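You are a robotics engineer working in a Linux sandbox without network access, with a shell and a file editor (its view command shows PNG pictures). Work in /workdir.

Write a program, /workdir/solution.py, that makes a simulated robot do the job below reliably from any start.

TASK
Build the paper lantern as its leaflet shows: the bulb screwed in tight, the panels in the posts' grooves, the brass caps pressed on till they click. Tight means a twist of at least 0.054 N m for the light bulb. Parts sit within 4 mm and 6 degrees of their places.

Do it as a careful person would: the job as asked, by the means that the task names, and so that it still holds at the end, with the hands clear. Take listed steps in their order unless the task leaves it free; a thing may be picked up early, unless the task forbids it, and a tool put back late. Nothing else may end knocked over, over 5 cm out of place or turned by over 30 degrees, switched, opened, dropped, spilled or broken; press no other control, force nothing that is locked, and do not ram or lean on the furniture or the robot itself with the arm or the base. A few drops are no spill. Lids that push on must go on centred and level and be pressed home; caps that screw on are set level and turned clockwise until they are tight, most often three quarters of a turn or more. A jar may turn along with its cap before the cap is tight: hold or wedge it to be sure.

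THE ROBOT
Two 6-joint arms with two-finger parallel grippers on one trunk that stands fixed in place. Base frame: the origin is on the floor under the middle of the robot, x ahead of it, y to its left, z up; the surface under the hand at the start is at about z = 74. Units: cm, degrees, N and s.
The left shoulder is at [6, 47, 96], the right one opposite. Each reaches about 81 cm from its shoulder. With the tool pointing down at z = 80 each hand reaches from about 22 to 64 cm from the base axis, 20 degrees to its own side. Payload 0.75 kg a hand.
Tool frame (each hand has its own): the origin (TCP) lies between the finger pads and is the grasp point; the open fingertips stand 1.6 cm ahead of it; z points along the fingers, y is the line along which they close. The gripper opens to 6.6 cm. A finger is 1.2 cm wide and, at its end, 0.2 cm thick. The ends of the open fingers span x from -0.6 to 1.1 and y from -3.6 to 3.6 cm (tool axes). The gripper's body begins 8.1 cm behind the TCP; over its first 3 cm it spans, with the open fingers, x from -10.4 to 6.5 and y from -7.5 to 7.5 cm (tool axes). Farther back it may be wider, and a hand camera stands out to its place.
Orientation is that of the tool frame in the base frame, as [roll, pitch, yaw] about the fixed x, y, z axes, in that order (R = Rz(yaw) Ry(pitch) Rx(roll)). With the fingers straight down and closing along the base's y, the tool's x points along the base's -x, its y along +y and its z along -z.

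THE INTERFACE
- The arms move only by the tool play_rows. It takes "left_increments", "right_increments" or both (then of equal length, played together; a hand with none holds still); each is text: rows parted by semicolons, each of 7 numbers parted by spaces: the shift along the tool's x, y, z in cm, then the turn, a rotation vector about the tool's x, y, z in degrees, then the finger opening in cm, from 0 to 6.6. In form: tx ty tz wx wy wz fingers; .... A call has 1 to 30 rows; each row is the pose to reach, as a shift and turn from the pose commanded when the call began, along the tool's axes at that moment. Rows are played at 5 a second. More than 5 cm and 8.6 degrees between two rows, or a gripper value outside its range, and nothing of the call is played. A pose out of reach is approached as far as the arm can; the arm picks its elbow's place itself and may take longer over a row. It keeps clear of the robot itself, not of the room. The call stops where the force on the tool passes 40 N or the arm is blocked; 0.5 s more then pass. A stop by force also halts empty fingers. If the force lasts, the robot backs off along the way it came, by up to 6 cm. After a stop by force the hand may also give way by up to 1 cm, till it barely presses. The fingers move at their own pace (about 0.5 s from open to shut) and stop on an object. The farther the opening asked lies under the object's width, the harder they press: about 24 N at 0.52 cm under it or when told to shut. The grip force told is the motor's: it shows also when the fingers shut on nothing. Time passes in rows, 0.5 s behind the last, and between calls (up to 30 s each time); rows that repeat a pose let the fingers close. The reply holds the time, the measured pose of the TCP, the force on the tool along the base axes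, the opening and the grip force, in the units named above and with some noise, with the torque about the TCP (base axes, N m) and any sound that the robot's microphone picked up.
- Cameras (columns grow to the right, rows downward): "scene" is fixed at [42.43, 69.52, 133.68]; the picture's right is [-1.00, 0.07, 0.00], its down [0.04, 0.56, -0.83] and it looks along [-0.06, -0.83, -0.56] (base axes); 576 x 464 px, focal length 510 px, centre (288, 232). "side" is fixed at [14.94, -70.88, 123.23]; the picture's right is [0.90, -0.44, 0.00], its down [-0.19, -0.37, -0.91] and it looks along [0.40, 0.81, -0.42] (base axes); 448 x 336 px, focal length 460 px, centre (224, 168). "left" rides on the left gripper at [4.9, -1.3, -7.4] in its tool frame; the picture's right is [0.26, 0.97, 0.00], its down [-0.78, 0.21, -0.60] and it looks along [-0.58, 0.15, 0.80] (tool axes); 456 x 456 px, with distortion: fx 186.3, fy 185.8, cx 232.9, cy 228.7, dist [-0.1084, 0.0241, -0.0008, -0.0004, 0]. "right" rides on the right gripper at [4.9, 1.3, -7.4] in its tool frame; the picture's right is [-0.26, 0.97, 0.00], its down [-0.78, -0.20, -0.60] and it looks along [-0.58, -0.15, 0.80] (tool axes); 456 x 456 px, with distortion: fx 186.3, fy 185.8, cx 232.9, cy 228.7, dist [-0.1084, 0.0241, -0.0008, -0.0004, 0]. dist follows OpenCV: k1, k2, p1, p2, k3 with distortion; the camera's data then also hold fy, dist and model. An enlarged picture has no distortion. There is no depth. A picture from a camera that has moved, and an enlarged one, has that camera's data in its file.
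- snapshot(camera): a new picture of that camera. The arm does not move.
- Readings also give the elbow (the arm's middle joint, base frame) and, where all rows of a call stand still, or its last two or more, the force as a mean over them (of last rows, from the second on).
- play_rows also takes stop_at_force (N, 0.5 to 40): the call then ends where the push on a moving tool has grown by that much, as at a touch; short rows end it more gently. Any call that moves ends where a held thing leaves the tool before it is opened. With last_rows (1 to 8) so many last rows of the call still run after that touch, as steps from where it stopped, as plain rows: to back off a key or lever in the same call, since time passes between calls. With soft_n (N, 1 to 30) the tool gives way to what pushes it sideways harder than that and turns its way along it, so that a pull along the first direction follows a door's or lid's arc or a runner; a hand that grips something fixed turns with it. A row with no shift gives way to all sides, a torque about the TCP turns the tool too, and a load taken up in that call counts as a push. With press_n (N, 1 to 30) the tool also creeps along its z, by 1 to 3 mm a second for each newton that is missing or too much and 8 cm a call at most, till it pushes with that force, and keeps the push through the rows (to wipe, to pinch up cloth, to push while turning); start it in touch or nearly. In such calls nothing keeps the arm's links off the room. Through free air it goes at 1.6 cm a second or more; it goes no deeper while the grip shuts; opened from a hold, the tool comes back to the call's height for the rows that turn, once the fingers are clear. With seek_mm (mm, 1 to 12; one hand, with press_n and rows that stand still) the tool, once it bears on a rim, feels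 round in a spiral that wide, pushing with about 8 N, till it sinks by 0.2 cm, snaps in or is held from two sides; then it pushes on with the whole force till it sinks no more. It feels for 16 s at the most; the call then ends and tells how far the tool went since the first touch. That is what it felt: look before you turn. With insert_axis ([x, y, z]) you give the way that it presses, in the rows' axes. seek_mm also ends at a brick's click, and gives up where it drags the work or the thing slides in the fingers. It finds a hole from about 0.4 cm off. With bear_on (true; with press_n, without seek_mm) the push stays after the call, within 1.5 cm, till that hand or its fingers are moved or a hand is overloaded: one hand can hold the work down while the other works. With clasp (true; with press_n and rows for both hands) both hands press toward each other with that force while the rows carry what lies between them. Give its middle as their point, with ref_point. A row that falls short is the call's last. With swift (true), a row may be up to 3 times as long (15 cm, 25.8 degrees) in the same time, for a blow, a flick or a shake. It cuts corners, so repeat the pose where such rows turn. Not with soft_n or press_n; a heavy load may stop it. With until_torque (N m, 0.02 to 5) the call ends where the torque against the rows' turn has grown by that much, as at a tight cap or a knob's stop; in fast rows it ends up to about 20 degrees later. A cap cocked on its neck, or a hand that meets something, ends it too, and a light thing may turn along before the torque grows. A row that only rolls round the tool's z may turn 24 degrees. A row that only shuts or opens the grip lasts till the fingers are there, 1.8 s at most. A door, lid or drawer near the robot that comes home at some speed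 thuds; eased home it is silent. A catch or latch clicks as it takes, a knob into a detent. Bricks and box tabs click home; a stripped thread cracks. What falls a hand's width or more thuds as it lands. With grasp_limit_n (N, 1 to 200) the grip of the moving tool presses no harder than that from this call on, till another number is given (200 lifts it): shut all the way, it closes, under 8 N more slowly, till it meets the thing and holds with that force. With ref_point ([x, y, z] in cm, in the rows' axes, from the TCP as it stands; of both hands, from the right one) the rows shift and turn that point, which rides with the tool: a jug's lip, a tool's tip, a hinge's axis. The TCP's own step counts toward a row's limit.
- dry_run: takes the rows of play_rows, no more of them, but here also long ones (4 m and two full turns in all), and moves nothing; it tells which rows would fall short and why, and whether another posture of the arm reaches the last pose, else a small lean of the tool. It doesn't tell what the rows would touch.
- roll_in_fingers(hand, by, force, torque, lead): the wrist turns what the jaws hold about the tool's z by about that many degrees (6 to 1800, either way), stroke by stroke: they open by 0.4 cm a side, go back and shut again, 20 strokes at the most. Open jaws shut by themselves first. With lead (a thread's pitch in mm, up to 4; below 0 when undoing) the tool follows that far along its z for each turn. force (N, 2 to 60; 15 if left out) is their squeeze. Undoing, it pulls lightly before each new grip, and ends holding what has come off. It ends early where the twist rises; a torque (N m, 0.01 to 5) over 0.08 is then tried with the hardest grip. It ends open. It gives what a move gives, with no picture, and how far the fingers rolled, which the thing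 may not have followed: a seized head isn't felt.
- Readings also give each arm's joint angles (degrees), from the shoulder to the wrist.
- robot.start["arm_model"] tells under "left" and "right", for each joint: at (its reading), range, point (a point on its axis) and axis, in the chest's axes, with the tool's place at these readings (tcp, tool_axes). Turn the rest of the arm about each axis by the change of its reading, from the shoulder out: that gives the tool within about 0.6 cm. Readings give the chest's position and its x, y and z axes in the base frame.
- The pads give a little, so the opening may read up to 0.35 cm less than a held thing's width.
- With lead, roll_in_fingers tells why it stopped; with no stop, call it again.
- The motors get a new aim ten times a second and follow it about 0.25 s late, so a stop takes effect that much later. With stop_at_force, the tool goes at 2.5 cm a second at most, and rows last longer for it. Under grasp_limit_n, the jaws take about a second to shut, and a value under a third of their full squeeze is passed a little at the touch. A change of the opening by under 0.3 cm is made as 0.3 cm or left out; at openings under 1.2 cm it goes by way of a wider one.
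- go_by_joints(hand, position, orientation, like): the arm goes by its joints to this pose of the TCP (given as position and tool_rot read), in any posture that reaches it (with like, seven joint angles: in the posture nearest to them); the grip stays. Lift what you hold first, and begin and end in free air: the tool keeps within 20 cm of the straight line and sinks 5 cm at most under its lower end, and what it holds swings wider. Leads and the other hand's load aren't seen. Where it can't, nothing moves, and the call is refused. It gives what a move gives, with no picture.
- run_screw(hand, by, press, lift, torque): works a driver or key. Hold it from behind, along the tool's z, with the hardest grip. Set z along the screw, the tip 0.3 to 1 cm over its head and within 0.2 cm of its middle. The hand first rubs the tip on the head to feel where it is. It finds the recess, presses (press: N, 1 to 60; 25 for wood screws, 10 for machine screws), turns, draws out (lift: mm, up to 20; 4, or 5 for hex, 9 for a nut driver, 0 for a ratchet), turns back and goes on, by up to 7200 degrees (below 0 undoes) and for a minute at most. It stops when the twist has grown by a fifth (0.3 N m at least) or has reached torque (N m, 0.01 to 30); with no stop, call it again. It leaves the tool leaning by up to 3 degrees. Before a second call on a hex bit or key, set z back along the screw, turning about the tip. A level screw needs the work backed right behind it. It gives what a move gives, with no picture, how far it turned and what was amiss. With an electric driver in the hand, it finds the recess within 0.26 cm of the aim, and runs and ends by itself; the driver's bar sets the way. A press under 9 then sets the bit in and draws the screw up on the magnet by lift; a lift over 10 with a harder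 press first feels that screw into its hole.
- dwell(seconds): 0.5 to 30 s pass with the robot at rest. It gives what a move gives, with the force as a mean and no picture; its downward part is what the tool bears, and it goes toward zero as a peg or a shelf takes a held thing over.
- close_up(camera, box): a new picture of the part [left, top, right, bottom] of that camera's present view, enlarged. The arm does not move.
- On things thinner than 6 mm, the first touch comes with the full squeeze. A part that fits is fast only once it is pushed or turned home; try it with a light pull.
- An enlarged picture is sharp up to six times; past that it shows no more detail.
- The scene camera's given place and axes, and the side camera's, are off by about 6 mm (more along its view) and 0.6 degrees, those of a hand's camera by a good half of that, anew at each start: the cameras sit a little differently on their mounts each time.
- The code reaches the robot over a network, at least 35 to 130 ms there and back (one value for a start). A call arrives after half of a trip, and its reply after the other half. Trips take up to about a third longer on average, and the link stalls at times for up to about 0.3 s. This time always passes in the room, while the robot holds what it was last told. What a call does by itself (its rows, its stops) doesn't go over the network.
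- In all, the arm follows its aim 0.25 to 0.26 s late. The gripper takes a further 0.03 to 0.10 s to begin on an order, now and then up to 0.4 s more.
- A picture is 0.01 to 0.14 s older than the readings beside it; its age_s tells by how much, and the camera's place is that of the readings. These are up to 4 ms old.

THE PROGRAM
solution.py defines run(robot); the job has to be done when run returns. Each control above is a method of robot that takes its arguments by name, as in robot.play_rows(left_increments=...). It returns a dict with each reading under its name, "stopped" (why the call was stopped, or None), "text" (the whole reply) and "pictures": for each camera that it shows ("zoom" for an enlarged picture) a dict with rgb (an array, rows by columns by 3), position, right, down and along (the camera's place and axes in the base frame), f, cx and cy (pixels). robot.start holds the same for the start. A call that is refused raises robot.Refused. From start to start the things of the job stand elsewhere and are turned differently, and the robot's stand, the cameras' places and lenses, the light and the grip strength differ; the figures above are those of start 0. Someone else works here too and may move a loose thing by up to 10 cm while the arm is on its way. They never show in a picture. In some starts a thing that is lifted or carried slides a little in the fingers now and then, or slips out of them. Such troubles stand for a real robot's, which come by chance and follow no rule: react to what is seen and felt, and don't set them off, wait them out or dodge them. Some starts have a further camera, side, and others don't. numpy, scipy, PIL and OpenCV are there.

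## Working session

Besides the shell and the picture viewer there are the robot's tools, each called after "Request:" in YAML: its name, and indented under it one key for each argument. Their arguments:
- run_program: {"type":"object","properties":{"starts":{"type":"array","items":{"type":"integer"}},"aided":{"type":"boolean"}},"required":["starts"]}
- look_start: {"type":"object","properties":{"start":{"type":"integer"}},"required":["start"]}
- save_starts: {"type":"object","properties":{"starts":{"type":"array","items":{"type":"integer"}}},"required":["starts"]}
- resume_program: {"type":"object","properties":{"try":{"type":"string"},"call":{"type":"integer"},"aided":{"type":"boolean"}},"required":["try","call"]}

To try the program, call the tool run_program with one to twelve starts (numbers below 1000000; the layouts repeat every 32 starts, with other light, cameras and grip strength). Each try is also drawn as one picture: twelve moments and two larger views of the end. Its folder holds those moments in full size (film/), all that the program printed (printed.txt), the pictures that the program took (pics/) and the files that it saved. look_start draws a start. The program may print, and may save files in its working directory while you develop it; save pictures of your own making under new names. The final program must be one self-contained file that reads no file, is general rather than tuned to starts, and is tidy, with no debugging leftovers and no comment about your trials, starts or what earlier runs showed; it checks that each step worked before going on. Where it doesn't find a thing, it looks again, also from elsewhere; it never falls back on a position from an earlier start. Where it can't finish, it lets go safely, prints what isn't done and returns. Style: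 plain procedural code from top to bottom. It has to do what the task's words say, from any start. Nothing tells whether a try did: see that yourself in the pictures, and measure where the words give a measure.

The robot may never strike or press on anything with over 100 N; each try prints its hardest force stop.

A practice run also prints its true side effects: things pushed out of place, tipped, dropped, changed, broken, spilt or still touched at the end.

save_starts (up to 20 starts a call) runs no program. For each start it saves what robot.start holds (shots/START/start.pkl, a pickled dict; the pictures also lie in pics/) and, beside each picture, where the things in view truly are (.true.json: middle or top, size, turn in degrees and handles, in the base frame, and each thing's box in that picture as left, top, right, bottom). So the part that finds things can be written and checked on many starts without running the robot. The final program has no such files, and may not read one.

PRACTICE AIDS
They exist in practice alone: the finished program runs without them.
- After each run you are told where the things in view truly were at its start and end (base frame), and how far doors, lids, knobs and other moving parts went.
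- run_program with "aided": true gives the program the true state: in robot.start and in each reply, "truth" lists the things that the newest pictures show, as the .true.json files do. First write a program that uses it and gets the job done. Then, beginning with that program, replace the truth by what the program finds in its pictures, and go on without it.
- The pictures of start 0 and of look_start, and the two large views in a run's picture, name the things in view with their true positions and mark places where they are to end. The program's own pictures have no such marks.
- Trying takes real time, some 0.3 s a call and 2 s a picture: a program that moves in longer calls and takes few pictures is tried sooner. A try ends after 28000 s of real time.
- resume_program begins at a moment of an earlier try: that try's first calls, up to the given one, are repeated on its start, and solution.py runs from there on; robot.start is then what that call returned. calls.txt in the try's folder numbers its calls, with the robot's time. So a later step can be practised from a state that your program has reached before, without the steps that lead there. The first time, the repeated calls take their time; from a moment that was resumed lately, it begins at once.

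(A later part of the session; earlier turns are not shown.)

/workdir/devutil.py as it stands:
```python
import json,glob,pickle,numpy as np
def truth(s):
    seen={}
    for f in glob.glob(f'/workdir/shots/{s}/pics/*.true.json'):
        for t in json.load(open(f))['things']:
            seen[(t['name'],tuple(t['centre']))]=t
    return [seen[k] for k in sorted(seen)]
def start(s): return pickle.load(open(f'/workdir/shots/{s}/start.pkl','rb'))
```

```bash
cd /workdir && cat src/c_*.py src/f_*.py; grep -n "def slide_doubt" -A12 src/*.py; grep -n "def lose" -A22 src/*.py
```

```text
# ---------------------------------------------------------------- matching a shape to the edges in a picture

BINS = 8
GAMMA = 2.0


def to_pixels(view, points):
    """Pixels of points that are given in the camera's axes."""
    flat = points[..., :2] / np.maximum(points[..., 2:], 0.5)
    if view["dist"] is not None:
        squared = np.minimum((flat ** 2).sum(-1, keepdims=True), 5.0)
        flat = flat * (1 + view["dist"][0] * squared + view["dist"][1] * squared ** 2)
    return flat * view["focal"] + view["centre"]


def inside_picture(view, points, border=3):
    pixels = to_pixels(view, points)
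    return (points[..., 2] > 1.5) & ((pixels > border) & (pixels < view["size"] - 1 - border)).all(-1)


def find_edges(view):
    """Adds the picture's edge points, and for each direction the distance to the nearest of them."""
    light = (view["rgb"].astype(np.float32) + 6) ** GAMMA
    grey = light.mean(2)
    layers = [cv2.GaussianBlur(grey, (0, 0), 0.8),
              cv2.GaussianBlur(light[..., 0] - light[..., 1], (0, 0), 1.3) * 1.3,
              cv2.GaussianBlur(light[..., 1] - light[..., 2], (0, 0), 1.3) * 0.7]
    gx = np.array([cv2.Scharr(layer, -1, 1, 0) / 32 for layer in layers])
    gy = np.array([cv2.Scharr(layer, -1, 0, 1) / 32 for layer in layers])
    xx, yy, xy = (gx * gx).sum(0), (gy * gy).sum(0), (gx * gy).sum(0)
    strength = np.sqrt((xx + yy + np.hypot(xx - yy, 2 * xy)) / 2)
    angle = np.arctan2(2 * xy, xx - yy) / 2
    rows, columns = np.indices(grey.shape, np.float32)
    ahead, behind = (cv2.remap(strength, columns + s * np.cos(angle), rows + s * np.sin(angle), cv2.INTER_LINEAR,
                               borderMode=cv2.BORDER_REPLICATE) for s in (1, -1))
    contrast = strength / (2 * GAMMA * cv2.GaussianBlur(grey, (0, 0), 1.2) ** (1 - 0.5 / GAMMA))
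    around = cv2.dilate(contrast, np.ones((7, 7), np.uint8))
    floor = max(0.07, 2.6 * np.percentile(contrast[::3, ::3], 35))
    ridge = (strength >= ahead) & (strength > behind) & (contrast > floor) & (contrast > 0.25 * around)
    _, labels, stats, _ = cv2.connectedComponentsWithStats(ridge.astype(np.uint8))
    ridge &= stats[labels, cv2.CC_STAT_AREA] >= 7
    offset = ((ahead - behind)[ridge] / (2 * (2 * strength - ahead - behind)[ridge] + 1e-6))
    across = angle[ridge]
    view["edge points"] = np.c_[columns[ridge] + offset * np.cos(across), rows[ridge] + offset * np.sin(across)]
    view["edge tree"] = cKDTree(np.c_[view["edge points"], 2.5 * np.cos(2 * across), 2.5 * np.sin(2 * across)])
    view["edge angle"] = across
    view["distance"] = np.array([
        cv2.distanceTransform((~(ridge & (np.abs(wrap(angle - k * np.pi / BINS, np.pi)) < 19 * DEG))).astype(np.uint8),
                              cv2.DIST_L2, 3) for k in range(BINS)])


def turned_lines(profile, eye):
    """The outline of a body of revolution about z, as seen from the eye."""
    step = np.diff(profile, axis=0)
    normal = unit(np.c_[step[:, 1], -step[:, 0]])
    reach, bearing = np.hypot(eye[0], eye[1]) + 1e-9, heading(eye)
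    level = normal[:, 0] * profile[:-1, 0] - normal[:, 1] * (eye[2] - profile[:-1, 1])
    cosine = level / np.where(np.abs(normal[:, 0]) < 1e-6, 1e-9, normal[:, 0] * reach)
    lines, seen = [], []
    for side in (1, -1):
        angle = bearing + side * np.arccos(np.clip(cosine, -1, 1))
        ends = [np.c_[p[:, 0] * np.cos(angle), p[:, 0] * np.sin(angle), p[:, 1]] for p in (profile[:-1], profile[1:])]
        lines.append(np.stack(ends, 1))
        seen.append(np.abs(cosine) < 1)
    angles = np.arange(25) * np.pi / 12
    middle = angles[:-1] + np.pi / 24
    facing = normal[:, :1] * reach * np.cos(middle - bearing) > level[:, None]
    for k in range(1, len(profile) - 1):
        radius = profile[k, 0] * 1.005
        rim = np.c_[radius * np.cos(angles), radius * np.sin(angles), np.full(25, profile[k, 1])]
        lines.append(np.stack([rim[:-1], rim[1:]], 1))
        convex = normal[k - 1, 0] * normal[k, 1] > normal[k - 1, 1] * normal[k, 0]
        crease = normal[k - 1] @ normal[k] < 0.5
        seen.append(convex & ((facing[k - 1] != facing[k]) | (crease & facing[k])))
    return np.concatenate(lines), np.concatenate(seen)


def shape_lines(shape, eye):
    """All lines of a shape, and which of them face the eye."""
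    lines = shape["lines"]
    sight = unit(eye - lines[:, 0])
    seen = np.maximum((sight * lines[:, 2]).sum(1), (sight * lines[:, 3]).sum(1)) > 0.04
    if shape["profile"] is None:
        return lines[:, :2], seen
    more, more_seen = turned_lines(shape["profile"], eye)
    return np.concatenate([lines[:, :2], more]), np.r_[seen, more_seen]


def blocked(points, eye, boxes):
    """Which points lie behind or in one of the boxes (low and high corners), seen from the eye."""
    if len(boxes) == 0 or len(points) == 0:
        return np.zeros(len(points), bool)
    ray = eye - points
    ray = np.where(np.abs(ray) < 1e-9, 1e-9, ray)[:, None]
    low, high = (boxes[:, 0] - points[:, None]) / ray, (boxes[:, 1] - points[:, None]) / ray
    enter, leave = np.minimum(low, high).max(2), np.maximum(low, high).min(2)
    return ((enter < leave) & (leave > 0) & (enter < 1)).any(1)


def edge_samples(view, shape, pose, screens):
    """Points on the lines of a shape (its pose in the camera's axes) that should show in the picture.

    Screens are the things that may stand in front: each a pose in the shape's axes and its boxes.
    """
    eye = inverse(pose)[:3, 3]
    lines, seen = shape_lines(shape, eye)
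    index = np.flatnonzero(seen)
    ends = to_pixels(view, apply(pose, lines[index]))
    length = np.linalg.norm(ends[:, 1] - ends[:, 0], axis=1)
    counts = np.clip(np.round(length / 4), length > 1.2, 400).astype(int)
    line = np.repeat(index, counts)
    part = (np.arange(len(line)) - np.repeat(np.cumsum(counts) - counts, counts) + 0.5) / np.repeat(counts, counts)
    points = lines[line, 0] + part[:, None] * (lines[line, 1] - lines[line, 0])
    keep = inside_picture(view, apply(pose, points))
    points, line = points[keep], line[keep]
    keep = ~blocked(points, eye, shape["solid"] + np.array([[0.06], [-0.06]]))
    if shape["profile"] is not None:
        radius, height = shape["profile"].T
        probes = points[:, None] + unit(eye - points)[:, None] * np.geomspace(0.15, 12, 24)[:, None]
        limit = np.interp(probes[..., 2], height, radius, left=0, right=0)
        keep &= ~(np.hypot(probes[..., 0], probes[..., 1]) < limit - 0.05).any(1)
    for screen, boxes in screens:
        back = inverse(screen)
        keep &= ~blocked(apply(back, points), apply(back, eye), boxes)
    points, line = points[keep], line[keep]
    return points, unit(lines[line, 1] - lines[line, 0]), line


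def sample_motion(view, pose, points, tangents):
    """The samples' pixels, the direction across their lines, and how the pixels move with a twist of the shape."""
    seen = apply(pose, points)
    pixels = to_pixels(view, seen)
    slope = np.stack([to_pixels(view, seen + 1e-3 * pose[:3, k]) - pixels for k in range(3)], 2) * 1e3
    along = unit((slope @ tangents[:, :, None])[..., 0])
    motion = np.concatenate([slope, np.cross(points[:, None], slope)], 2)
    return pixels, np.c_[-along[:, 1], along[:, 0]], motion


def edge_gaps(view, normals, places):
    """For each row of places (the samples' pixels under one guess), the distances to edges that run the same way."""
    bins = np.round(np.arctan2(normals[:, 1], normals[:, 0]) * BINS / np.pi).astype(int) % BINS
    width, height = view["size"]
    columns, rows = (places[..., 0] + 0.5).astype(np.int32), (places[..., 1] + 0.5).astype(np.int32)
    outside = (columns < 0) | (columns >= width) | (rows < 0) | (rows >= height)
    index = (bins * height + np.clip(rows, 0, height - 1)) * width + np.clip(columns, 0, width - 1)
    return np.where(outside, 50, view["distance"].ravel()[index])


def search_twists(view, pixels, normals, motion, spread, count=4):
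    """The few twists, within the spread (a covariance), that lay the samples best on the edges."""
    rng = np.random.default_rng(0)
    pick = np.linspace(0, len(pixels) - 1, min(len(pixels), 140)).astype(int)
    pixels, normals, motion = pixels[pick], normals[pick], motion[pick]
    root = np.linalg.cholesky(spread)
    _, sizes, modes = np.linalg.svd((normals[:, None] @ motion)[:, 0] @ root, full_matrices=False)
    sizes = sizes / np.sqrt(len(pick)) + 1e-6
    basis = root @ modes.T
    moves = (motion @ basis).reshape(-1, 6).T.astype(np.float32)
    scale = 1.5
    while np.prod(np.maximum(1, 3.5 * sizes / scale)) > 3000:
        scale *= 1.15
    guesses = rng.normal(size=(3000, 6)) * np.where(sizes > 0.4 * scale, 1.3, 0.3)
    guesses[0] = 0
    while True:
        places = pixels + (guesses.astype(np.float32) @ moves).reshape(len(guesses), -1, 2)
        misfits = np.minimum(edge_gaps(view, normals, places) / (1.5 * scale), 1)
        order = np.argsort(misfits.mean(1) + 0.005 * (guesses ** 2).sum(1))[:600]
        best = []
        while len(order) and len(best) < (count if scale < 1.6 else 30):
            best.append(guesses[order[0]])
            order = order[np.linalg.norm((guesses[order] - best[-1]) * sizes, axis=1) > max(scale, 2.0)]
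        if scale < 1.6:
            return [basis @ guess for guess in best]
        noise = rng.normal(size=(len(best), 1500 // len(best), 6)) * np.minimum(0.6, 0.45 * scale / sizes)
        noise[:, 0] = 0
        guesses = (np.array(best)[:, None] + noise).reshape(-1, 6)
        scale = max(1.5, scale * 0.62)


def pixels_per_cm(view, pose, points):
    return view["focal"][0] / np.median(apply(pose, points)[:, 2])


def sample_variance(view, pose, samples):
    """The samples of one line share most of their error, so many of them tell little more than a few."""
    points, _, line = samples
    bias = 0.25 ** 2 + (0.012 * pixels_per_cm(view, pose, points)) ** 2
    return 0.5 ** 2 + bias * np.maximum(np.bincount(line)[line], 6) / 2


def settle_on_edges(view, pose, twist, samples, spread):
    """Refines a twist of the pose. Gives it with the edges' information about it and each sample's misfit."""
    points, tangents, _ = samples
    weight_of_prior, variance = np.linalg.inv(spread), sample_variance(view, pose, samples)
    for gate in np.array([4.0, 3.0, 2.2, 1.8, 1.6, 1.6]) * max(1, pixels_per_cm(view, pose, points) / 50):
        pixels, normals, motion = sample_motion(view, pose @ from_twist(twist), points, tangents)
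        across = np.arctan2(normals[:, 1], normals[:, 0])
        match = view["edge tree"].query(np.c_[pixels, 2.5 * np.cos(2 * across), 2.5 * np.sin(2 * across)])[1]
        gap = view["edge points"][match] - pixels
        misfit = (gap * normals).sum(1)
        alike = (np.abs(wrap(view["edge angle"][match] - across, np.pi)) < 28 * DEG) & (np.hypot(*gap.T) < gate + 1)
        agree = alike * np.maximum(1 - (misfit / gate) ** 2, 0) ** 2
        rows = (normals[:, None] @ motion)[:, 0]
        weights = agree / variance
        information = rows.T @ (rows * weights[:, None])
        twist = twist + np.linalg.solve(information + weight_of_prior,
                                        rows.T @ (weights * misfit) - weight_of_prior @ twist)
    return twist, information, agree, match


def match_shape(view, shape, pose, spread, screens=()):
    """Finds a shape near its expected pose in the camera's axes. Gives None where too little of it is in view."""
    if "distance" not in view:
        find_edges(view)
    samples = edge_samples(view, shape, pose, screens)
    if len(samples[0]) < 16 or len(view["edge points"]) < 16:
        return None
    fits = []
    for twist in search_twists(view, *sample_motion(view, pose, *samples[:2]), spread):
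        twist, _, agree, _ = settle_on_edges(view, pose, twist, samples, spread)
        fits.append((agree.mean() - 0.005 * twist @ np.linalg.solve(spread, twist), twist))
    twist = max(fits, key=lambda fit: fit[0])[1]
    back = inverse(from_twist(twist))
    samples = edge_samples(view, shape, pose @ from_twist(twist), [(back @ s, boxes) for s, boxes in screens])
    if len(samples[0]) < 16:
        return None
    twist, information, agree, match = settle_on_edges(view, pose, twist, samples, spread)
    return {"twist": twist, "information": information, "quality": agree.mean(), "count": len(agree),
            "surprise": twist @ np.linalg.solve(spread, twist), "samples": samples, "agree": agree, "match": match}


# ---------------------------------------------------------------- measuring parts in pictures

LEAST_QUALITY = 0.42
END_FOR_END = shift(0, 0, 2.5) @ turn_x(np.pi)


def screens(cell, camera, name):
    """The bodies that may hide a part from a camera."""
    bodies = [(pose_of(cell, other), shape_of(other)["boxes"]) for other in parts(cell) if other != name]
    for hand in HANDS:
        links = link_poses(shoulder(cell, hand), joints(cell, hand))
        if camera == hand + " camera":
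            bodies += finger_bodies(links[6], cell["arms"][hand]["width"], np.arange(0, 9.1, 0.75))
        else:
            bodies += arm_bodies(hand, links, cell["arms"][hand]["width"])
    return bodies + GROUND + cell["scenery"][:2]


def sighting(cell, camera, name):
    """A part's pose before a camera, its sensitivity and covariance, and the screens in the part's axes."""
    pose, rows = relation(cell, camera, name)
    back = inverse(pose_of(cell, name))
    return (pose, rows, rows @ cell["doubt"] @ rows.T + PICTURE_DOUBT,
            [(back @ body, boxes) for body, boxes in screens(cell, camera, name)])


def measure(cell, view, name, leeway=None, least_count=0):
    """Improves all estimates by a part's edges in a picture. Gives the match's quality, None if it is hidden.

    Where the match is poor, the part may have moved within the leeway (a covariance).
    """
    pose, rows, spread, hiding = sighting(cell, view["camera"], name)
    shape = PLAIN_POST if name in cell["unread"] else shape_of(name)
    fit = match_shape(view, shape, pose, spread, hiding)
    if fit is None or fit["count"] < least_count:
        return None
    if fit["quality"] < 0.55 and leeway is not None:
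        wider = match_shape(view, shape, pose, spread + leeway, hiding)
        enough = wider and wider["count"] > (220 if name == "base" else 60)
        if enough and wider["quality"] > max(0.5, fit["quality"] + 0.15):
            loosen(cell, name, leeway)
            fit, spread = wider, spread + leeway
    if fit["quality"] < LEAST_QUALITY - 0.1 * (name == "racks") or fit["surprise"] > 35:
        return 0.0
    absorb(cell, rows, spread, fit["information"], fit["twist"])
    return fit["quality"]


def slide_doubt(cell, name, shifts, turns_deg):
    """How a held part may move between the pads. One that is held by its ends may also tilt."""
    tilt = 1.2 + 6 * (abs(cell["poses"][name][1, 2]) > 0.7)
    return doubt((shifts, 0.03, shifts), (tilt, turns_deg, tilt), inverse(cell["poses"][name]))


def resting_doubt(name, pose, shifts, turn_deg):
    """How a part may move on the table."""
    axes = inverse(pose) @ shift(*corners_of_shape(shape_of(name), pose).mean(0))
    return doubt((shifts, shifts, 0.02), (0.1, 0.1, turn_deg), axes) + doubt(0.03, 2) * (kind_of(name) in LYING)


def leeway_of(cell, name):
    """How a part may have moved unnoticed."""
    if cell["parents"][name] in HANDS:
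        return slide_doubt(cell, name, 0.7, 8)
    if cell["parents"][name] is None:
        return resting_doubt(name, pose_of(cell, name), 0.7, 7)
    return doubt(0.1, 2)


def zoom_box(cell, camera, points):
    """The box of a camera's picture that shows the points, or as many of them as it can."""
    lens = cell["lenses"][camera]
    pixels = np.clip(to_pixels(lens, apply(inverse(pose_of(cell, camera)), points)), 0, lens["size"])
    low, high = pixels.min(0), pixels.max(0)
    half = lens["size"] / 2 * np.clip(((high - low) / lens["size"]).max(), 1 / 6, 1)
    middle = np.clip((low + high) / 2, half, lens["size"] - half)
    return np.round(np.r_[middle - half, middle + half]).astype(int)


def round_about(points, radius):
    return (np.reshape(points, (-1, 1, 3)) + radius * np.r_[np.eye(3), -np.eye(3)]).reshape(-1, 3)


def corners_of_shape(shape, pose):
    return apply(pose, list(itertools.product(*zip(shape["boxes"].min((0, 1)), shape["boxes"].max((0, 1))))))


def corners_of(cell, name):
    return corners_of_shape(shape_of(name), pose_of(cell, name))


def take_view(cell, camera, points):
    """An enlarged picture of the place where these points are."""
    reply = listen(cell, cell["robot"].close_up(camera=camera.split()[0], box=zoom_box(cell, camera, points).tolist()))
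    return make_view(camera, reply["pictures"]["zoom"])


def check_ends(cell, view, name):
    """From afar a cap looks the same end for end. Takes it the other way round if a picture clearly says so."""
    kept, turned = copy_of(cell), copy_of(cell)
    change_axes(turned, name, END_FOR_END)
    needed = max((measure(kept, view, name, leeway_of(kept, name)) or 0) + 0.15, 0.62)
    if needed < 0.95 and (measure(turned, view, name, leeway_of(turned, name), 60) or 0) > needed:
        change_axes(cell, name, END_FOR_END)


def look(cell, camera, names, points):
    """Measures the parts in one picture of the points. Gives each part's quality."""
    view = take_view(cell, camera, points)
    for name in names:
        if kind_of(name) == "cap" and cell["parents"][name] != "frame" and camera.split()[0] in HANDS:
            check_ends(cell, view, name)
    return {name: measure(cell, view, name, leeway_of(cell, name)) for name in names}


# ---------------------------------------------------------------- choosing where to look from

def imagine_view(cell, camera, points):
    lens, box = cell["lenses"][camera], zoom_box(cell, camera, points)
    scale = lens["size"][0] / (box[2] - box[0])
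    return dict(lens, focal=lens["focal"] * scale, centre=(lens["centre"] - box[:2]) * scale)


def imagine_look(cell, camera, names, points):
    """Lessens the doubts as a picture would. Gives the number of edge samples of each part."""
    view, counts = imagine_view(cell, camera, points), []
    for name in names:
        pose, rows, spread, hiding = sighting(cell, camera, name)
        samples = edge_samples(view, shape_of(name), pose, hiding)
        counts.append(len(samples[0]))
        if counts[-1] >= 30:
            _, normals, motion = sample_motion(view, pose, *samples[:2])
            slopes = (normals[:, None] @ motion)[:, 0]
            absorb(cell, rows, spread, 0.4 * slopes.T @ (slopes / sample_variance(view, pose, samples)[:, None]))
    return counts


def viewpoints(cell, hand, point, distances, margin, keep_off=(), count=40):
    """Postures, well clear of everything, in which the hand's camera has a point in sight."""
    rng, n = cell["random"], 2500
    mount, base = cell["poses"][hand + " camera"], shoulder(cell, hand)
    azimuth = heading(point - base[:3, 3]) + rng.normal(0, 50 * DEG, n)
    tools = (tool_turn(azimuth, rng.uniform(-25, 60, n) * DEG) @ turn_x(rng.normal(0, 20 * DEG, n))
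             @ turn_z(rng.normal(0, 25 * DEG, n)))
    sight = unit(np.c_[rng.uniform(-0.5, 0.5, n), rng.uniform(-0.55, 0.25, n), np.ones(n)])
    target = apply(mount, sight * rng.uniform(*distances, (n, 1)))
    tools[:, :3, 3] = point - (tools[:, :3, :3] @ target[:, :, None])[..., 0]
    qs = posture(base, tools)
    qs = qs[joint_room(qs) > 3 * DEG][:10 * count]
    if len(qs) == 0:
        return qs
    fixed = room(cell, more=other_arm(cell, hand) + list(keep_off))
    return qs[gaps(arm_at(cell, hand, qs), fixed, margin + 0.1) > margin][:count]


def imagine_at(cell, hand, q):
    trial = copy_of(cell)
    set_reading(trial, hand, q - joints(cell, hand) + cell["arms"][hand]["read"])
    return trial


def joint_travel(cell, hand, q):
    return np.linalg.norm((q - joints(cell, hand)) * JOINT_REACH, axis=-1)


def go_look(cell, hand, q):
    return travel(cell, hand, q, hold=1, opening=6.6)


def calibrate(cell, hand):
    """Looks at the base from very different postures, till the hand's true pose follows from its joints."""
    camera, done = hand + " camera", 0
    for _ in range(14):
        socket, gains = apply(pose_of(cell, "base"), (0, 0, 3)), []
        qs = viewpoints(cell, hand, socket, (20, 42), 5.5 if done < 3 else 4, count=120)
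        for q in qs:
            trial = imagine_at(cell, hand, q)
            spread = sighting(trial, camera, "base")[2]
            shown = imagine_look(trial, camera, ["base"], corners_of(cell, "base"))[0]
            gains.append(np.linalg.slogdet(spread)[1] - np.linalg.slogdet(sighting(trial, camera, "base")[2])[1]
                         - 20 * (shown < 400) - joint_travel(cell, hand, q) / (6 if done < 2 else 60))
        if len(qs) and go_look(cell, hand, qs[np.argmax(gains)]):
            check_places(cell, ["base"] * (done < 4))
            border = 1 + 2 * point_doubt(cell, camera, "base", [(0, 0, 0)])
            seen = look(cell, camera, ["base"], round_about(corners_of(cell, "base"), border))["base"]
            done += bool(seen)
            check_places(cell, ["base"] * (not seen))
        if done == 8:
            return
    insist(done > 4, f"the {hand} hand does not see the base")


def sharpen(cell, name, against, points, tolerance, names, helper=None, keep_off=(), rounds=4, without=()):
    """Looks at the named parts till some points of one are known well against another frame.

    The helper is a hand that may go elsewhere to look. Gives each part's best quality, None if it was hidden.
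    """
    qualities, used = dict.fromkeys(names), set(without)
    for done in range(rounds):
        before = point_doubt(cell, against, name, points)
        if qualities[name] is not None and before < tolerance:
            break
        shown = round_about(np.concatenate([corners_of(cell, part) for part in names]), 0.6)
        options = [(camera, None) for camera in cell["lenses"] if camera not in used]
        if helper:
            middle = apply(pose_of(cell, name), points).mean(0)
            options += [(helper + " camera", q) for q in viewpoints(cell, helper, middle, (14, 34), 3, keep_off, 20)]
        worth = []
        for camera, q in options:
            trial = copy_of(cell) if q is None else imagine_at(cell, helper, q)
            count = imagine_look(trial, camera, names, shown)[names.index(name)]
            after = point_doubt(trial, against, name, points)
            gain = np.log(max(before, 0.8 * tolerance) / max(after, 0.8 * tolerance))
            effort = 0 if q is None else 0.15 + joint_travel(cell, helper, q) / 400
            worth.append(gain + 0.4 * min(count / 150, 1) * (count >= 30 and qualities[name] is None) - effort)
        if not options or (done and max(worth) < 0.05):
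            break
        camera, q = options[np.argmax(worth)]
        if q is None or go_look(cell, helper, q):
            used.add(camera)
            for part, quality in look(cell, camera, names, shown).items():
                qualities[part] = quality if qualities[part] is None else max(qualities[part], quality or 0)
    return qualities
src/f_looking.py:51:def slide_doubt(cell, name, shifts, turns_deg):
src/f_looking.py-52-    """How a held part may move between the pads. One that is held by its ends may also tilt."""
src/f_looking.py-53-    tilt = 1.2 + 6 * (abs(cell["poses"][name][1, 2]) > 0.7)
src/f_looking.py-54-    return doubt((shifts, 0.03, shifts), (tilt, turns_deg, tilt), inverse(cell["poses"][name]))
src/f_looking.py-55-
src/f_looking.py-56-
src/f_looking.py-57-def resting_doubt(name, pose, shifts, turn_deg):
src/f_looking.py-58-    """How a part may move on the table."""
src/f_looking.py-59-    axes = inverse(pose) @ shift(*corners_of_shape(shape_of(name), pose).mean(0))
src/f_looking.py-60-    return doubt((shifts, shifts, 0.02), (0.1, 0.1, turn_deg), axes) + doubt(0.03, 2) * (kind_of(name) in LYING)
src/f_looking.py-61-
src/f_looking.py-62-
src/f_looking.py-63-def leeway_of(cell, name):
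src/d_estimate.py:47:def lose(cell, name):
src/d_estimate.py-48-    """Notes that a part has to be sought. One that has left a hand is put out of the way, under that spot."""
src/d_estimate.py-49-    if cell["parents"][name] in HANDS:
src/d_estimate.py-50-        set_frame(cell, name, shift(*pose_of(cell, name)[:2, 3], TABLE * (name == "base")), doubt(1, 1))
src/d_estimate.py-51-    elif cell["parents"][name]:
src/d_estimate.py-52-        cell["rested"][name] = cell["poses"][name], cell["parents"][name]
src/d_estimate.py-53-    cell["lost"][name] = np.r_[pose_of(cell, name)[:2, 3], TABLE]
src/d_estimate.py-54-
src/d_estimate.py-55-
src/d_estimate.py-56-def copy_of(cell):
src/d_estimate.py-57-    """A cell that can be changed without changing this one."""
src/d_estimate.py-58-    return dict(cell, doubt=cell["doubt"].copy(), arms={hand: dict(cell["arms"][hand]) for hand in HANDS},
src/d_estimate.py-59-                **{key: dict(cell[key]) for key in ("poses", "parents", "slots", "angles", "lost", "unread")})
src/d_estimate.py-60-
src/d_estimate.py-61-
src/d_estimate.py-62-def parts(cell, *kinds):
src/d_estimate.py-63-    return [name for name in cell["poses"] if kind_of(name) in (kinds or SHAPES)]
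src/d_estimate.py-64-
src/d_estimate.py-65-
src/d_estimate.py-66-def joints(cell, hand):
src/d_estimate.py-67-    return cell["arms"][hand]["read"] + cell["angles"][hand + " offsets"] + cell["angles"][hand + " slack"]
src/d_estimate.py-68-
src/d_estimate.py-69-
```

```bash
cd /workdir && ./lg 047_start133 see | awk -F'[][ ]' '$2>=281 && $2<=294' | cut -c1-170;  ./vw 047_start133 4 400 220 225 226 231 288 291 292 296
```

```text
[281 503s]    see 281 left post 4 q0.42 n221 s1  [-0.07  0.08 -0.02] [-0.   0.   0.1]
[281 503s]   -> note_grooves post 4 read yaw 167
[281 503s] pick_up left post 3 lean 30 az -89 at [-0.26  0.   11.15] [35.72 22.6  74.06] yaw 90.7 tilt 0.1
[283 510s]    see 283 left post 3 q0.76 n415 s2  [-0.07  0.01  0.04] [0.1 0.1 0.1]
[288 516s]    see 288 left post 3 q0.92 n262 s3  [-0.05 -0.17 -0.05] [-0.8  1.3  1.8]
[288 516s]   -> line_up None sd 0.178 mm [356.1 225.5 783.5] deg [-1.2  0.7 92.7]
[288 516s]   -> pick_up width 1.48
[291 524s]    see 291 left base q0.76 n200 s1  [-0.11  0.02  0.03] [-0.  -0.   0.1]
[291 524s]    see 291 left post 3 q0.69 n236 s5  [ 1.18 -0.13  0.05] [-0.7 -5.9 -1.4]
[292 524s]    see 292 scene base q0.67 n278 s6  [ 0.08 -0.07 -0.  ] [-0.   0.  -0.3]
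[292 524s]    see 292 scene post 3 q0.80 n143 s3  [-0.19 -0.02 -0.14] [-0.1  1.  -0.8]
[292 524s]   -> line_up base sd 0.057 mm [55.  53.5 48.7] deg [ -3.3   7.2 176.9]
[293 526s] !! Trouble: post 3 does not get over its place.
```

View /tmp/m.png

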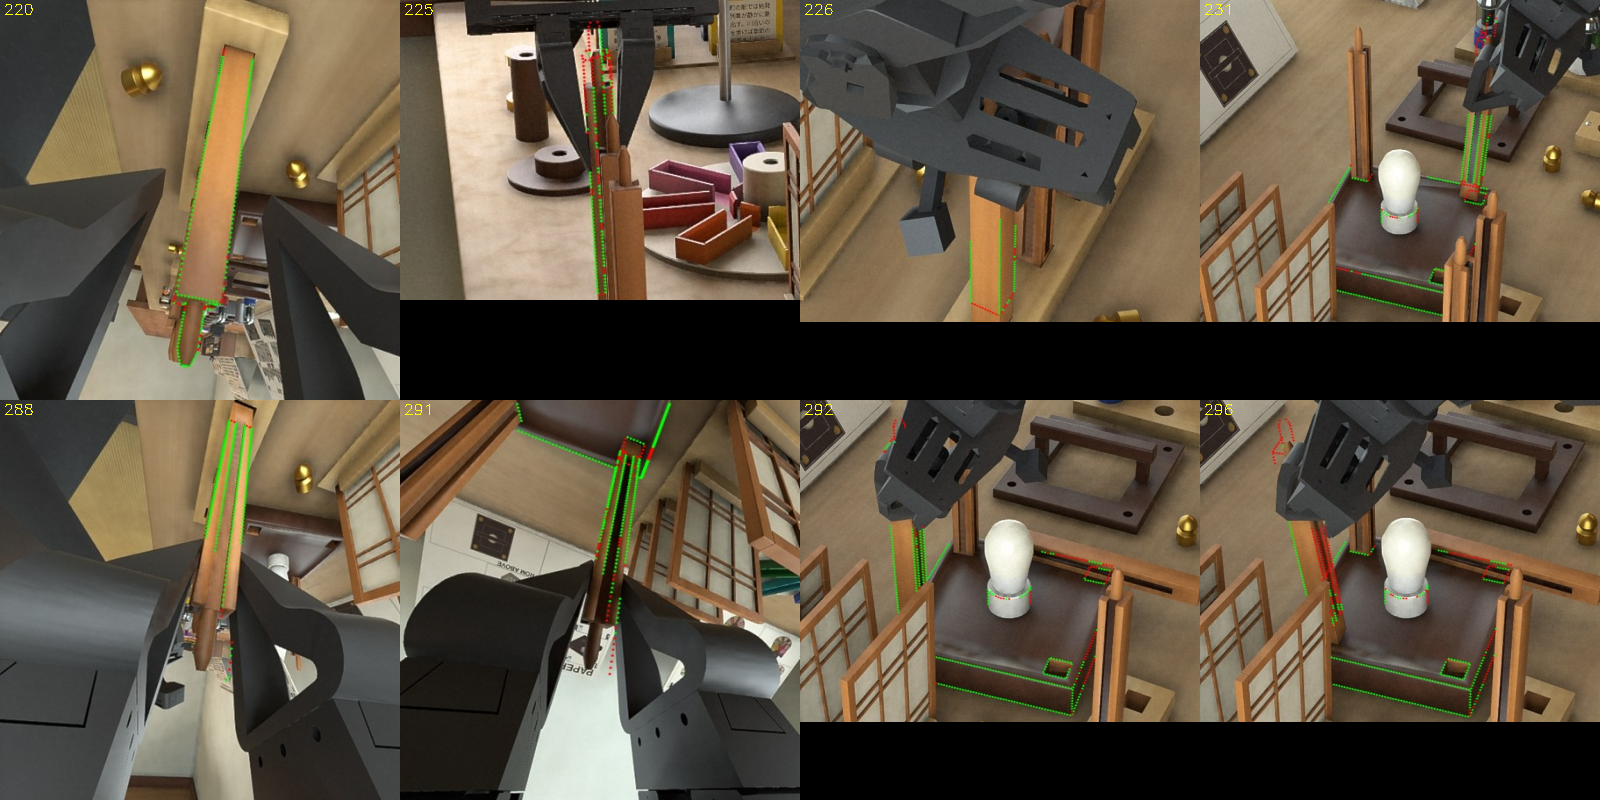

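```bash
cd /workdir && cat dev/lib.py; cat dev/s_full.py | head -40; ls dev | head -80 | tr '\n' ' '; grep -h "WIDER" runs/04[0-7]*/log.txt | grep -v " base " | awk '{$1="";$2="";print}' | grep -E "post|panel|frame|bulb" | cut -c1-110 | head -70
```

```text
import sys,glob,pickle,time,json,os
sys.path.insert(0,'/workdir')
for _f in sorted(glob.glob('/workdir/src/*.py')): exec(compile(open(_f).read(),_f,'exec'))
exec(open('/workdir/dev/tools.py').read())
from devutil import truth,start
_survey=survey
def survey(cell):
    try: _survey(cell)
    finally:
        if 'base' in cell['poses'] and 'racks' in cell['poses']: compare(cell)
    checkpoint(cell,'surveyed')
import inspect
def caller(n=2): return sys._getframe(n).f_code.co_name
_push=push
def push(c,h,s,*a,**k):
    r=_push(c,h,s,*a,**k)
    if caller()=='bear_on_cap': say('  press tips mm',((apply(pose_of(c,h),TIPS)-apply(s[-1][0],TIPS))*10).round(1),apply(pose_of(c,h),TIPS),'F',s[-1][1],'read',c['arms'][h]['force'],'w',c['arms'][h]['width'],r[h+'_grasp_force'])
    return r
traced('roll_wrist',None,lambda r,c,h,a,**k:('%.0f'%(a/DEG),'tq',r[h+'_ft_torque'][2],'w',r[h+'_width'],'g',r[h+'_grasp_force'],'Fz',r[h+'_force'][2],'z',r[h+'_position'][2]))
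traced('turn_bulb',lambda c,h,s:('bulb z %.2f'%c['poses']['bulb'][2,3],'base',brief(pose_of(c,'base'))),lambda r,*a:(r,))
traced('watch_base',None,lambda r,c,h:(r and round(r,2),brief(pose_of(c,'base'))))
traced('find_turned',None,lambda r,c:(r,))
traced('is_at',None,lambda r,c,*a,**k:(a[0],r))
traced('pressing_pose',None,lambda r,c,n:(r[0],'opening',r[2],'x',r[1][:3,0],'y',r[1][:3,1],'z',r[1][:3,2]))
traced('cap_gap',None,lambda r,c,n:(n,'gap mm %.2f'%(10*r),'sd %.3f'%point_doubt(c,'frame',n,[(0,0,0)]),'snaps',c['snaps']))
traced('keep_site',lambda c,s:('site',brief(s),'base',brief(pose_of(c,'base'))))
traced('regrip',lambda c,h,g,p:(h,brief(p),lean_of(p@inverse(c['poses'][held(c,h)])),'->',lean_of(p@GRIPS[kind_of(held(c,h))]['taken'][g])))
run=guarded(run)
a_geometry_old.py aims.py c_edges_old.py calls.py dims.py e1.py e10.py e11.py e12.py e13.py e2.py e3.py e4.py e5.py e6.py e7.py e8.py e9.py harness.py kin0.py lag.py lib.py mm.py mock.py s_full.py s_l1.py s_l2.py s_latch.py s_survey.py shapes0.py solution_037.py t1.py t2.py t3.py t4.py t5.py t6.py t7.py t_cap45.py t_capz.py t_cont.py t_detect.py t_exam.py t_flip.py t_fric.py t_latch.py t_leaf.py t_near.py t_panel.py t_path.py t_plan.py t_post_mortem.py t_racks.py t_relay.py t_site.py t_slide.py t_take.py t_touch.py t_tries.py tools.py v0.py   see 465 side frame q0.71 n522 s1 WIDER [-0.04 0.03 0.1 ] [-0.7 -0.2 -0.5]
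  see 524 left frame q0.67 n577 s6 WIDER [-0.05 -0.28 0.01] [ 0.2 -0.1 -1.2]
  see 60 left post 2 q0.75 n210 s8 WIDER [ 0. 0.06 -0.24] [0.1 1. 3.6]
  see 69 side post 2 q0.71 n112 s4 WIDER [-0.14 -0. 0.05] [-1.2 -0.1 -2.9]
  see 326 scene post 1 q0.87 n187 s1 WIDER [-0.06 0.87 -0.05] [1.5 0.3 1. ]
  see 518 scene frame q0.76 n941 s3 WIDER [ 0.17 0.01 -0.05] [-0.1 -0. -0.2]
  see 438 scene panel 1 q0.68 n260 s1 WIDER [-0.01 -0.13 -0.05] [-0.5 0.8 1.1]
  see 462 scene panel 1 q0.66 n262 s1 WIDER [ 0.1 -0.08 -0.03] [-0.3 0.8 1.2]
  see 492 side panel 1 q0.75 n203 s3 WIDER [-0.54 -0.01 -0.52] [0. 5.5 1.4]
  see 443 scene panel 1 q0.67 n288 s4 WIDER [ 0.77 -0.05 -0.63] [ 0.1 0.4 -0.5]
  see 444 side post 3 q0.62 n83 s11 WIDER [ 0.02 0.33 -0.03] [-0.1 0.7 -2.5]
  see 444 side post 4 q0.76 n113 s16 WIDER [ 0.4 -0.08 -0.02] [-0.1 0.7 -0.8]
  see 445 left panel 1 q0.60 n162 s2 WIDER [ 0.12 0.01 -0.26] [-0. -2.2 1.6]
  see 446 right panel 1 q0.86 n250 s4 WIDER [-0.57 0.04 1.1 ] [ 0.3 1.6 -1.5]
  see 447 scene post 4 q0.85 n144 s18 WIDER [-0.42 -0.04 0. ] [ 0.1 -0.4 3.3]
  see 455 scene post 3 q0.80 n149 s16 WIDER [ 0.11 -0.45 -0.01] [ 0.7 -0.5 0.1]
  see 463 scene panel 1 q0.68 n234 s8 WIDER [-1.42 -0.14 0.72] [-1. -0.6 0.7]
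  see 465 left panel 1 q0.83 n138 s14 WIDER [ 1.76 -0.02 -1.22] [-0.7 -2.7 0.7]
  see 483 scene panel 1 q0.73 n161 s2 WIDER [-0.28 0.25 0.79] [ 1. 0.4 -0.2]
  see 484 side post 3 q0.74 n89 s3 WIDER [-0.02 -0.11 0.03] [ 0.3 -1.8 -1.2]
  see 540 side post 4 q0.75 n86 s11 WIDER [-0.32 0.07 0.06] [-2.1 -0.3 -0.4]
  see 540 side panel 1 q0.91 n84 s15 WIDER [-0.58 -0.18 -0.33] [-0.2 1. -4.5]
  see 541 scene post 4 q0.76 n120 s24 WIDER [ 0.42 0.07 -0.01] [0.1 0.3 6. ]
  see 542 left panel 1 q0.50 n186 s6 WIDER [-2.57 -0.22 0.01] [-1.5 12.1 1.8]
  see 545 side post 4 q0.69 n128 s17 WIDER [-0.39 0.06 -0.01] [-0. -0.9 -3.3]
  see 546 scene post 4 q0.79 n110 s26 WIDER [ 0.44 0.07 -0.02] [-0.1 0.8 6.1]
  see 579 right panel 1 q0.71 n409 s13 WIDER [-1.46 -0.17 -1.22] [0.3 0.1 3.3]
  see 580 scene panel 1 q0.61 n229 s12 WIDER [ 1.87 -0.34 0.97] [-0.6 -1.2 2.4]
  see 581 side post 3 q0.71 n98 s8 WIDER [0.01 0.22 0.04] [-0.8 -1.2 -3.6]
  see 581 side post 4 q0.61 n110 s10 WIDER [ 0.31 -0.06 0.01] [-0.2 -0.2 2. ]
  see 588 right panel 1 q0.71 n457 s11 WIDER [-0.75 -0.27 -0.79] [-1.2 -0.7 -4. ]
  see 589 scene panel 1 q0.59 n179 s11 WIDER [ 1.93 0.02 -0.09] [ 0.7 -0.2 -2.1]
  see 590 side post 3 q0.67 n98 s6 WIDER [0.01 0.24 0.02] [-0.3 -0.8 -1.7]
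  see 590 side post 4 q0.69 n123 s5 WIDER [0.11 0.01 0.16] [-2.3 1.1 0. ]
  see 591 left panel 1 q0.78 n133 s8 WIDER [-0.97 -0.06 0.18] [-0.9 0.4 1.2]
  see 592 right panel 1 q0.72 n481 s3 WIDER [-1.27 -0.13 0.35] [-0.4 1.2 0.9]
  see 593 scene post 3 q0.80 n155 s13 WIDER [ 0.13 -0.25 0.1 ] [-0.3 4.6 0.5]
  see 593 scene post 4 q0.85 n80 s3 WIDER [-0.18 -0.03 0. ] [ 0. -0.4 1. ]
  see 593 scene panel 1 q0.59 n157 s8 WIDER [1.69 0.07 0.03] [ 0.5 -0.6 -1.8]
  see 595 right panel 1 q0.85 n295 s14 WIDER [-1.57 -0.3 0.04] [-0.4 -0.1 0.3]
  see 608 scene panel 1 q0.52 n99 s5 WIDER [2.6 0.04 0.29] [ 0.5 -7.4 1.7]
  see 609 side panel 1 q0.64 n95 s13 WIDER [-0.89 0.24 -0.78] [ 0.8 7.1 -3.8]
  see 610 left panel 1 q0.56 n138 s6 WIDER [-0.31 0.13 -1.4 ] [0.4 3.5 1.7]
  see 611 right panel 1 q0.72 n306 s12 WIDER [-1.76 -0.3 1.13] [-1.5 -2.6 0.5]
  see 613 right post 4 q0.86 n192 s6 WIDER [-0.05 0.04 -0.13] [-0.9 0.9 -3.8]
  see 118 side bulb q0.70 n115 s0 WIDER [0.06 0.07 0.33] [-0.8 0.6 -0.2]
  see 339 right panel 2 q0.67 n325 s1 WIDER [-0.17 0.22 -0.46] [0.9 1.7 0.2]
  see 347 right panel 2 q0.71 n174 s3 WIDER [ 0.45 -0.08 0.03] [ 0.2 -1.8 -2. ]
  see 348 left panel 2 q0.66 n366 s4 WIDER [-0.39 0.29 -0.24] [0.6 1.6 2.2]
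  see 357 right panel 3 q0.82 n508 s1 WIDER [-0.05 -0.1 0.02] [-0.2 0.2 -1.4]
  see 73 side post 4 q0.75 n63 s3 WIDER [-0. -0.14 -0.02] [-0.4 0. -1.7]
  see 129 right bulb q0.70 n226 s1 WIDER [ 0.07 -0.26 0.09] [ 2.6 -0.5 -2.8]
  see 68 side post 4 q0.73 n66 s4 WIDER [-0.01 -0.15 0.01] [-0.6 -0.4 -2.5]
  see 68 side panel 3 q0.78 n182 s6 WIDER [-0.15 -0.17 -0.12] [-0.1 0.1 0.4]
  see 299 right panel 4 q0.75 n324 s6 WIDER [-0.03 0.65 -0.32] [ 2.3 0.1 -0.5]
  see 342 left panel 3 q0.84 n118 s2 WIDER [-0.02 0.05 0.03] [-2.6 -0.3 -0.2]
  see 351 right panel 3 q0.65 n72 s6 WIDER [0.16 0.12 0.27] [ 2.2 -1.9 -0.4]
  see 97 right bulb q0.71 n262 s24 WIDER [-0.53 0.25 -0.14] [ 1.7 2.8 -0.1]
  see 360 side panel 3 q0.69 n324 s1 WIDER [-0.04 0.16 -0.67] [0.6 0.2 0.2]
  see 544 side panel 4 q0.56 n390 s2 WIDER [ 0.2 0.2 -0.04] [-0.4 -0.7 -9. ]
  see 324 scene panel 1 q0.66 n232 s3 WIDER [0.11 0.14 0.07] [ 0.4 0.3 -0.2]
  see 72 scene panel 1 q0.73 n316 s5 WIDER [ 0.14 -0.18 -0.08] [-0.8 1.1 -0.3]
  see 72 scene panel 2 q0.80 n320 s8 WIDER [ 0.16 -0.26 -0.08] [-1. 1. -0.3]
  see 72 scene panel 3 q0.84 n288 s9 WIDER [ 0.16 -0.29 -0.07] [-1.3 1. -0.4]
  see 72 scene panel 4 q0.87 n314 s8 WIDER [ 0.14 -0.29 -0.05] [-1. 0.9 -0.6]
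  see 74 side post 1 q0.79 n263 s8 WIDER [-0.27 -0.18 0.02] [-0.3 -1. 0.2]
  see 74 side post 2 q0.81 n163 s4 WIDER [-0.14 0.19 0.01] [-0.6 -0.1 -0.2]
  see 74 side post 3 q0.73 n245 s16 WIDER [ 0.14 0.21 -0.04] [ 0. 0.2 -6.5]
  see 617 scene frame q0.63 n850 s1 WIDER [ 0.04 -0.01 -0.08] [-0.1 0.1 -1. ]
  see 434 scene post 4 q0.59 n138 s2 WIDER [-0.03 -0.01 0. ] [-0.5 -1.2 -2.6]
```

```bash
cd /workdir && cat build.py; cat dev/harness.py 2>/dev/null | head -150
```

```text
"""build.py            -> final solution.py
build.py dev/x.py ..  -> development build with the harness and these scripts appended"""
import sys,glob
text=''.join(open(f).read() for f in sorted(glob.glob('/workdir/src/*.py')))
if len(sys.argv)>1:
    text+='\n'+''.join(open(f).read()+'\n' for f in ['/workdir/dev/tools.py','/workdir/dev/harness.py']+sys.argv[1:])
compile(text,'solution.py','exec');open('/workdir/solution.py','w').write(text);print(len(text.splitlines()),'lines')
import re,traceback
DEV={'n':0,'t':0,'log':None,'views':0,'t0':time.time(),'last':None,'cell':None}
def say(*a):
    if DEV['log'] is None: DEV['log']=open('log.txt','w');os.makedirs('views',exist_ok=True)
    print('[%d %.0fs]'%(DEV['n'],DEV['t']),*[('%.2f'%x if isinstance(x,float) else x) for x in a],file=DEV['log'],flush=True)
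class Proxy:
    def __init__(s,robot): s.r=robot;s.start=robot.start;s.Refused=robot.Refused
    def __getattr__(s,k):
        def call(**kw):
            try: r=getattr(s.r,k)(**kw)
            except s.Refused as e: say('REFUSED',k,str(e)[:300]);raise
            DEV['n']+=1;DEV['t']=r.get('time_s',DEV['t']);DEV['last']=r
            if k not in('close_up','snapshot'): DEV.setdefault('calls',[]).append((DEV['n'],k,kw,{a:b for a,b in r.items() if a not in('pictures','text','truth')}))
            extra=[l for l in r['text'].splitlines() if not re.match(r'(stops so far|time_s|left_|right_|chest|left joints|right joints|left joints allow)',l) and l.strip() and 'joints allow' not in l]
            if (k not in('close_up','snapshot') and (r['stopped'] or extra)) or 'heard' in r['text']: say('   reply',k,(' | '.join(extra) or r['stopped'])[:300])
            return r
        return call
def bare(cell): return dict(copy_of(cell),robot=None,lenses={k:{a:b for a,b in v.items() if a in('camera','dist','focal','centre','size')} for k,v in cell['lenses'].items()})
def checkpoint(cell,label):
    pickle.dump((DEV['n'],label,bare(cell)),open('cp_%04d.pkl'%DEV['n'],'wb'));say('CHECKPOINT',label)
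def restore(robot,path):
    n,label,cell=pickle.load(open(path,'rb'));DEV['n']=n;cell['robot']=robot;cell.setdefault('rested',{});note(cell,robot.start)
    for h in HANDS:
        a=cell['arms'][h];a.setdefault('lift',0)
        if 'goal' not in a: a['goal']=joints(cell,h);a['trim']=np.zeros(6)
    return cell
_take_view=take_view
def take_view(cell,camera,points):
    v=_take_view(cell,camera,points);v['id']=DEV['n'];v['fits']=[]
    if DEV['log'] is None: say('')
    c=bare(cell);c['doubt']=c['doubt'].astype(np.float32) if 0 else c['doubt'][:6*len(c['slots']),:6*len(c['slots'])]
    pickle.dump((c,v),open('views/%04d.pkl'%v['id'],'wb'));Image.fromarray(v['rgb']).save('views/%04d.jpg'%v['id'],quality=88);return v
_match_shape=match_shape
def match_shape(view,shape,pose,spread,screens=()):
    f=_match_shape(view,shape,pose,spread,screens);DEV.setdefault('fits',[]).append((pose,f));return f
_measure=measure
def measure(cell,view,name,leeway=None,*a,**k):
    if sys._getframe(1).f_code.co_name=='check_ends':
        DEV['fits']=[];q=_measure(cell,view,name,leeway,*a,**k)
        if a and q and q>.6: say('   ends',name,'turned q%.2f'%q)
        return q
    DEV['fits']=[];q=_measure(cell,view,name,leeway,**k);F=DEV['fits'];wide=bool(q and len(F)>1 and F[1][1] and F[1][1]['quality']==q);pose,f=F[int(wide)]
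    if 'id' in view:
        if f:
            say('   see',view['id'],view['camera'].split()[0],name,'q%.2f n%d s%.0f'%(f['quality'],f['count'],f['surprise']),('WIDER' if wide else '') if q else 'REJECTED',f['twist'][:3],(f['twist'][3:]/DEG).round(1))
            view['fits'].append((pose@from_twist(f['twist']),f));Image.fromarray(draw(view,view['fits'])).save('views/%04d.jpg'%view['id'],quality=88)
        else: say('   see',view['id'],view['camera'].split()[0],name,'hidden')
    return q
def Q(q): return {k:v and round(float(v),2) for k,v in q.items()}
def brief(T): return '%s yaw %.1f tilt %.1f'%(T[:3,3],heading(T[:3,0] if abs(T[2,2])>.7 else T[:3,2])/DEG,np.arccos(np.clip(T[2,2],-1,1))/DEG)
def guarded(f):
    def run(robot):
        try: f(Proxy(robot))
        except Exception: say(traceback.format_exc());print(traceback.format_exc()[-700:])
        pickle.dump(DEV.get('calls'),open('calls.pkl','wb'))
        say('END real %.0fs cpu %.0fs rss %.0f'%(time.time()-DEV['t0'],time.process_time(),__import__('resource').getrusage(0).ru_maxrss/1e3))
    return run
import sys;sys.path.insert(0,'/workdir')
from devutil import truth as saved_truth,start as saved_start
def which_start(robot):
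    for s in range(32):
        if os.path.exists(f'/workdir/shots/{s}') and np.allclose(saved_start(s)['pictures']['scene']['position'],robot.start['pictures']['scene']['position'],atol=.02): return s

def lean_of(T): return 'lean %d az %d'%(round(np.arccos(min(1,-T[2,2]))/DEG*(1 if T[2,0]<=0 else -1)),round(heading(T[:3,2])/DEG))
def rel(cell,name,place):
    t=to_twist(inverse(place)@pose_of(cell,name));return 'mm %s deg %s'%((t[:3]*10).round(1),(t[3:]/DEG).round(1))
def photo(cell,camera,points,r=1): return take_view(cell,camera+' camera',round_about(points,r))

def traced(name,show=None,after=None):
    f=globals()[name]
    def g(cell,*a,**k):
        if show: say(name,*show(cell,*a,**k))
        r=f(cell,*a,**k)
        if after: say('  ->',name,*after(r,cell,*a,**k))
        return r
    g.__name__=name;globals()[name]=g
def held(cell,h): return cell['arms'][h]['holds']
traced('pick_up',lambda c,h,n,g,*a:(h,n,lean_of(pose_of(c,n)@GRIPS[kind_of(n)]['taken'][g]),'at',GRIPS[kind_of(n)]['held'][g][:3,3],brief(pose_of(c,n))),lambda r,c,h,*a:('width',c['arms'][h]['width']))
traced('put_down',lambda c,h,p:(h,brief(p)))
traced('let_go',lambda c,h,*a:(h,held(c,h),brief(pose_of(c,held(c,h))),lean_of(pose_of(c,h))))
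traced('hover',None,lambda r,c,h,p,*a,**k:(rel(c,held(c,h),p),))
traced('ease_in',None,lambda r,c,h,*s,**k:(rel(c,held(c,h),s[-1][0]),'F',s[-1][1],'read',c['arms'][h]['force']))
traced('line_up',None,lambda r,c,h,onto,pts,*a,**k:(onto,'sd %.3f'%point_doubt(c,onto,held(c,h),pts),rel(c,held(c,h),pose_of(c,onto))))
traced('in_grooves',None,lambda r,c,h,side:(r,[apply(inverse(pose_of(c,c['fitted']['post',k%4])),apply(pose_of(c,held(c,h)),PANEL_FEET))[:,:2].round(2).tolist() for k in (side,side+1)]))
traced('examine',None,lambda r,c,cam,n,g,spot:(cam,n,spot[:2],r,brief(pose_of(c,n)) if r else ''))
traced('choose_site',None,lambda r,c:(brief(r),'cpu %.0f'%time.process_time()))
traced('is_seated',None,lambda r,c,n,k:(n,k,r,rel(c,n,seat(c,GOALS[kind_of(n)][k][0])) if n in c['poses'] else ''))
traced('calibrate',None,lambda r,c,h,*a:(h,c['angles'][h+' offsets']/DEG,'sd',np.sqrt(np.diag(c['doubt'])[slot(c,h+' offsets')])/DEG))
traced('note_grooves',None,lambda r,c,v,n:(n,c['unread'].get(n,'read yaw %.0f'%(heading(pose_of(c,n)[:3,0])/DEG))))
traced('slide_base',lambda c,p:(brief(p[0]),'->',brief(p[-1])),lambda r,c,p:(brief(pose_of(c,'base')),))
traced('locate_racks',None,lambda r,c:(brief(pose_of(c,'racks')),))
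traced('lose',lambda c,n:(n,))
traced('travel',None,None)
_persist=persist
def persist(cell,step,*a):
    say('=====',step.__name__,*[x if isinstance(x,str) else '' for x in a]);r=_persist(cell,step,*a)
    if step.__name__ in('fit_next','set_base','screw_bulb','press_caps'): checkpoint(cell,step.__name__+' '+str(len(cell['fitted'])))
    return r
_print=print
def print(*a,**k):
    if 'file' not in k: say('!!',*a)
    _print(*a,**k)
def layout_of(cell):
    b=pose_of(cell,'base')[:2,3];r=pose_of(cell,'racks')[:2,3]
    d={s:true_parts(saved_truth(s)) for s in range(32) if os.path.exists(f'/workdir/shots/{s}')}
    s=min(d,key=lambda s:np.linalg.norm(d[s]['base'][:2,3]-b)+np.linalg.norm(d[s]['post 1'][:2,3]+(0,7.8)-r)+abs(wrap(heading(d[s]['base'][:3,0])-heading(pose_of(cell,'base')[:3,0]),np.pi/2))*10)
    return s,d[s]
def compare(cell):
    s,P=layout_of(cell);out=['layout %d'%s]
    for n in KIT:
        if n not in cell['poses']: out.append(n+' MISSING');continue
        T=pose_of(cell,n);k=kind_of(n);m=lambda T:corners_of_shape(SHAPES[k],T).mean(0)
        U=min((P[o] for o in P if kind_of(o)==k),key=lambda U:np.linalg.norm(m(U)-m(T)));ax=2 if k in LYING else 0
        e=np.linalg.norm((m(U)-m(T))[:2]);a=wrap(heading(T[:3,ax])-heading(U[:3,ax]),{'base':np.pi/2,'frame':np.pi,'panel':np.pi}.get(k,2*np.pi))/DEG
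        out.append('%s %.1f/%.0f%s'%(n.replace(' ',''),e,a,'<<<' if e>1.2 or abs(a)>8 else ''))
    say('COMPARE',*out)
```

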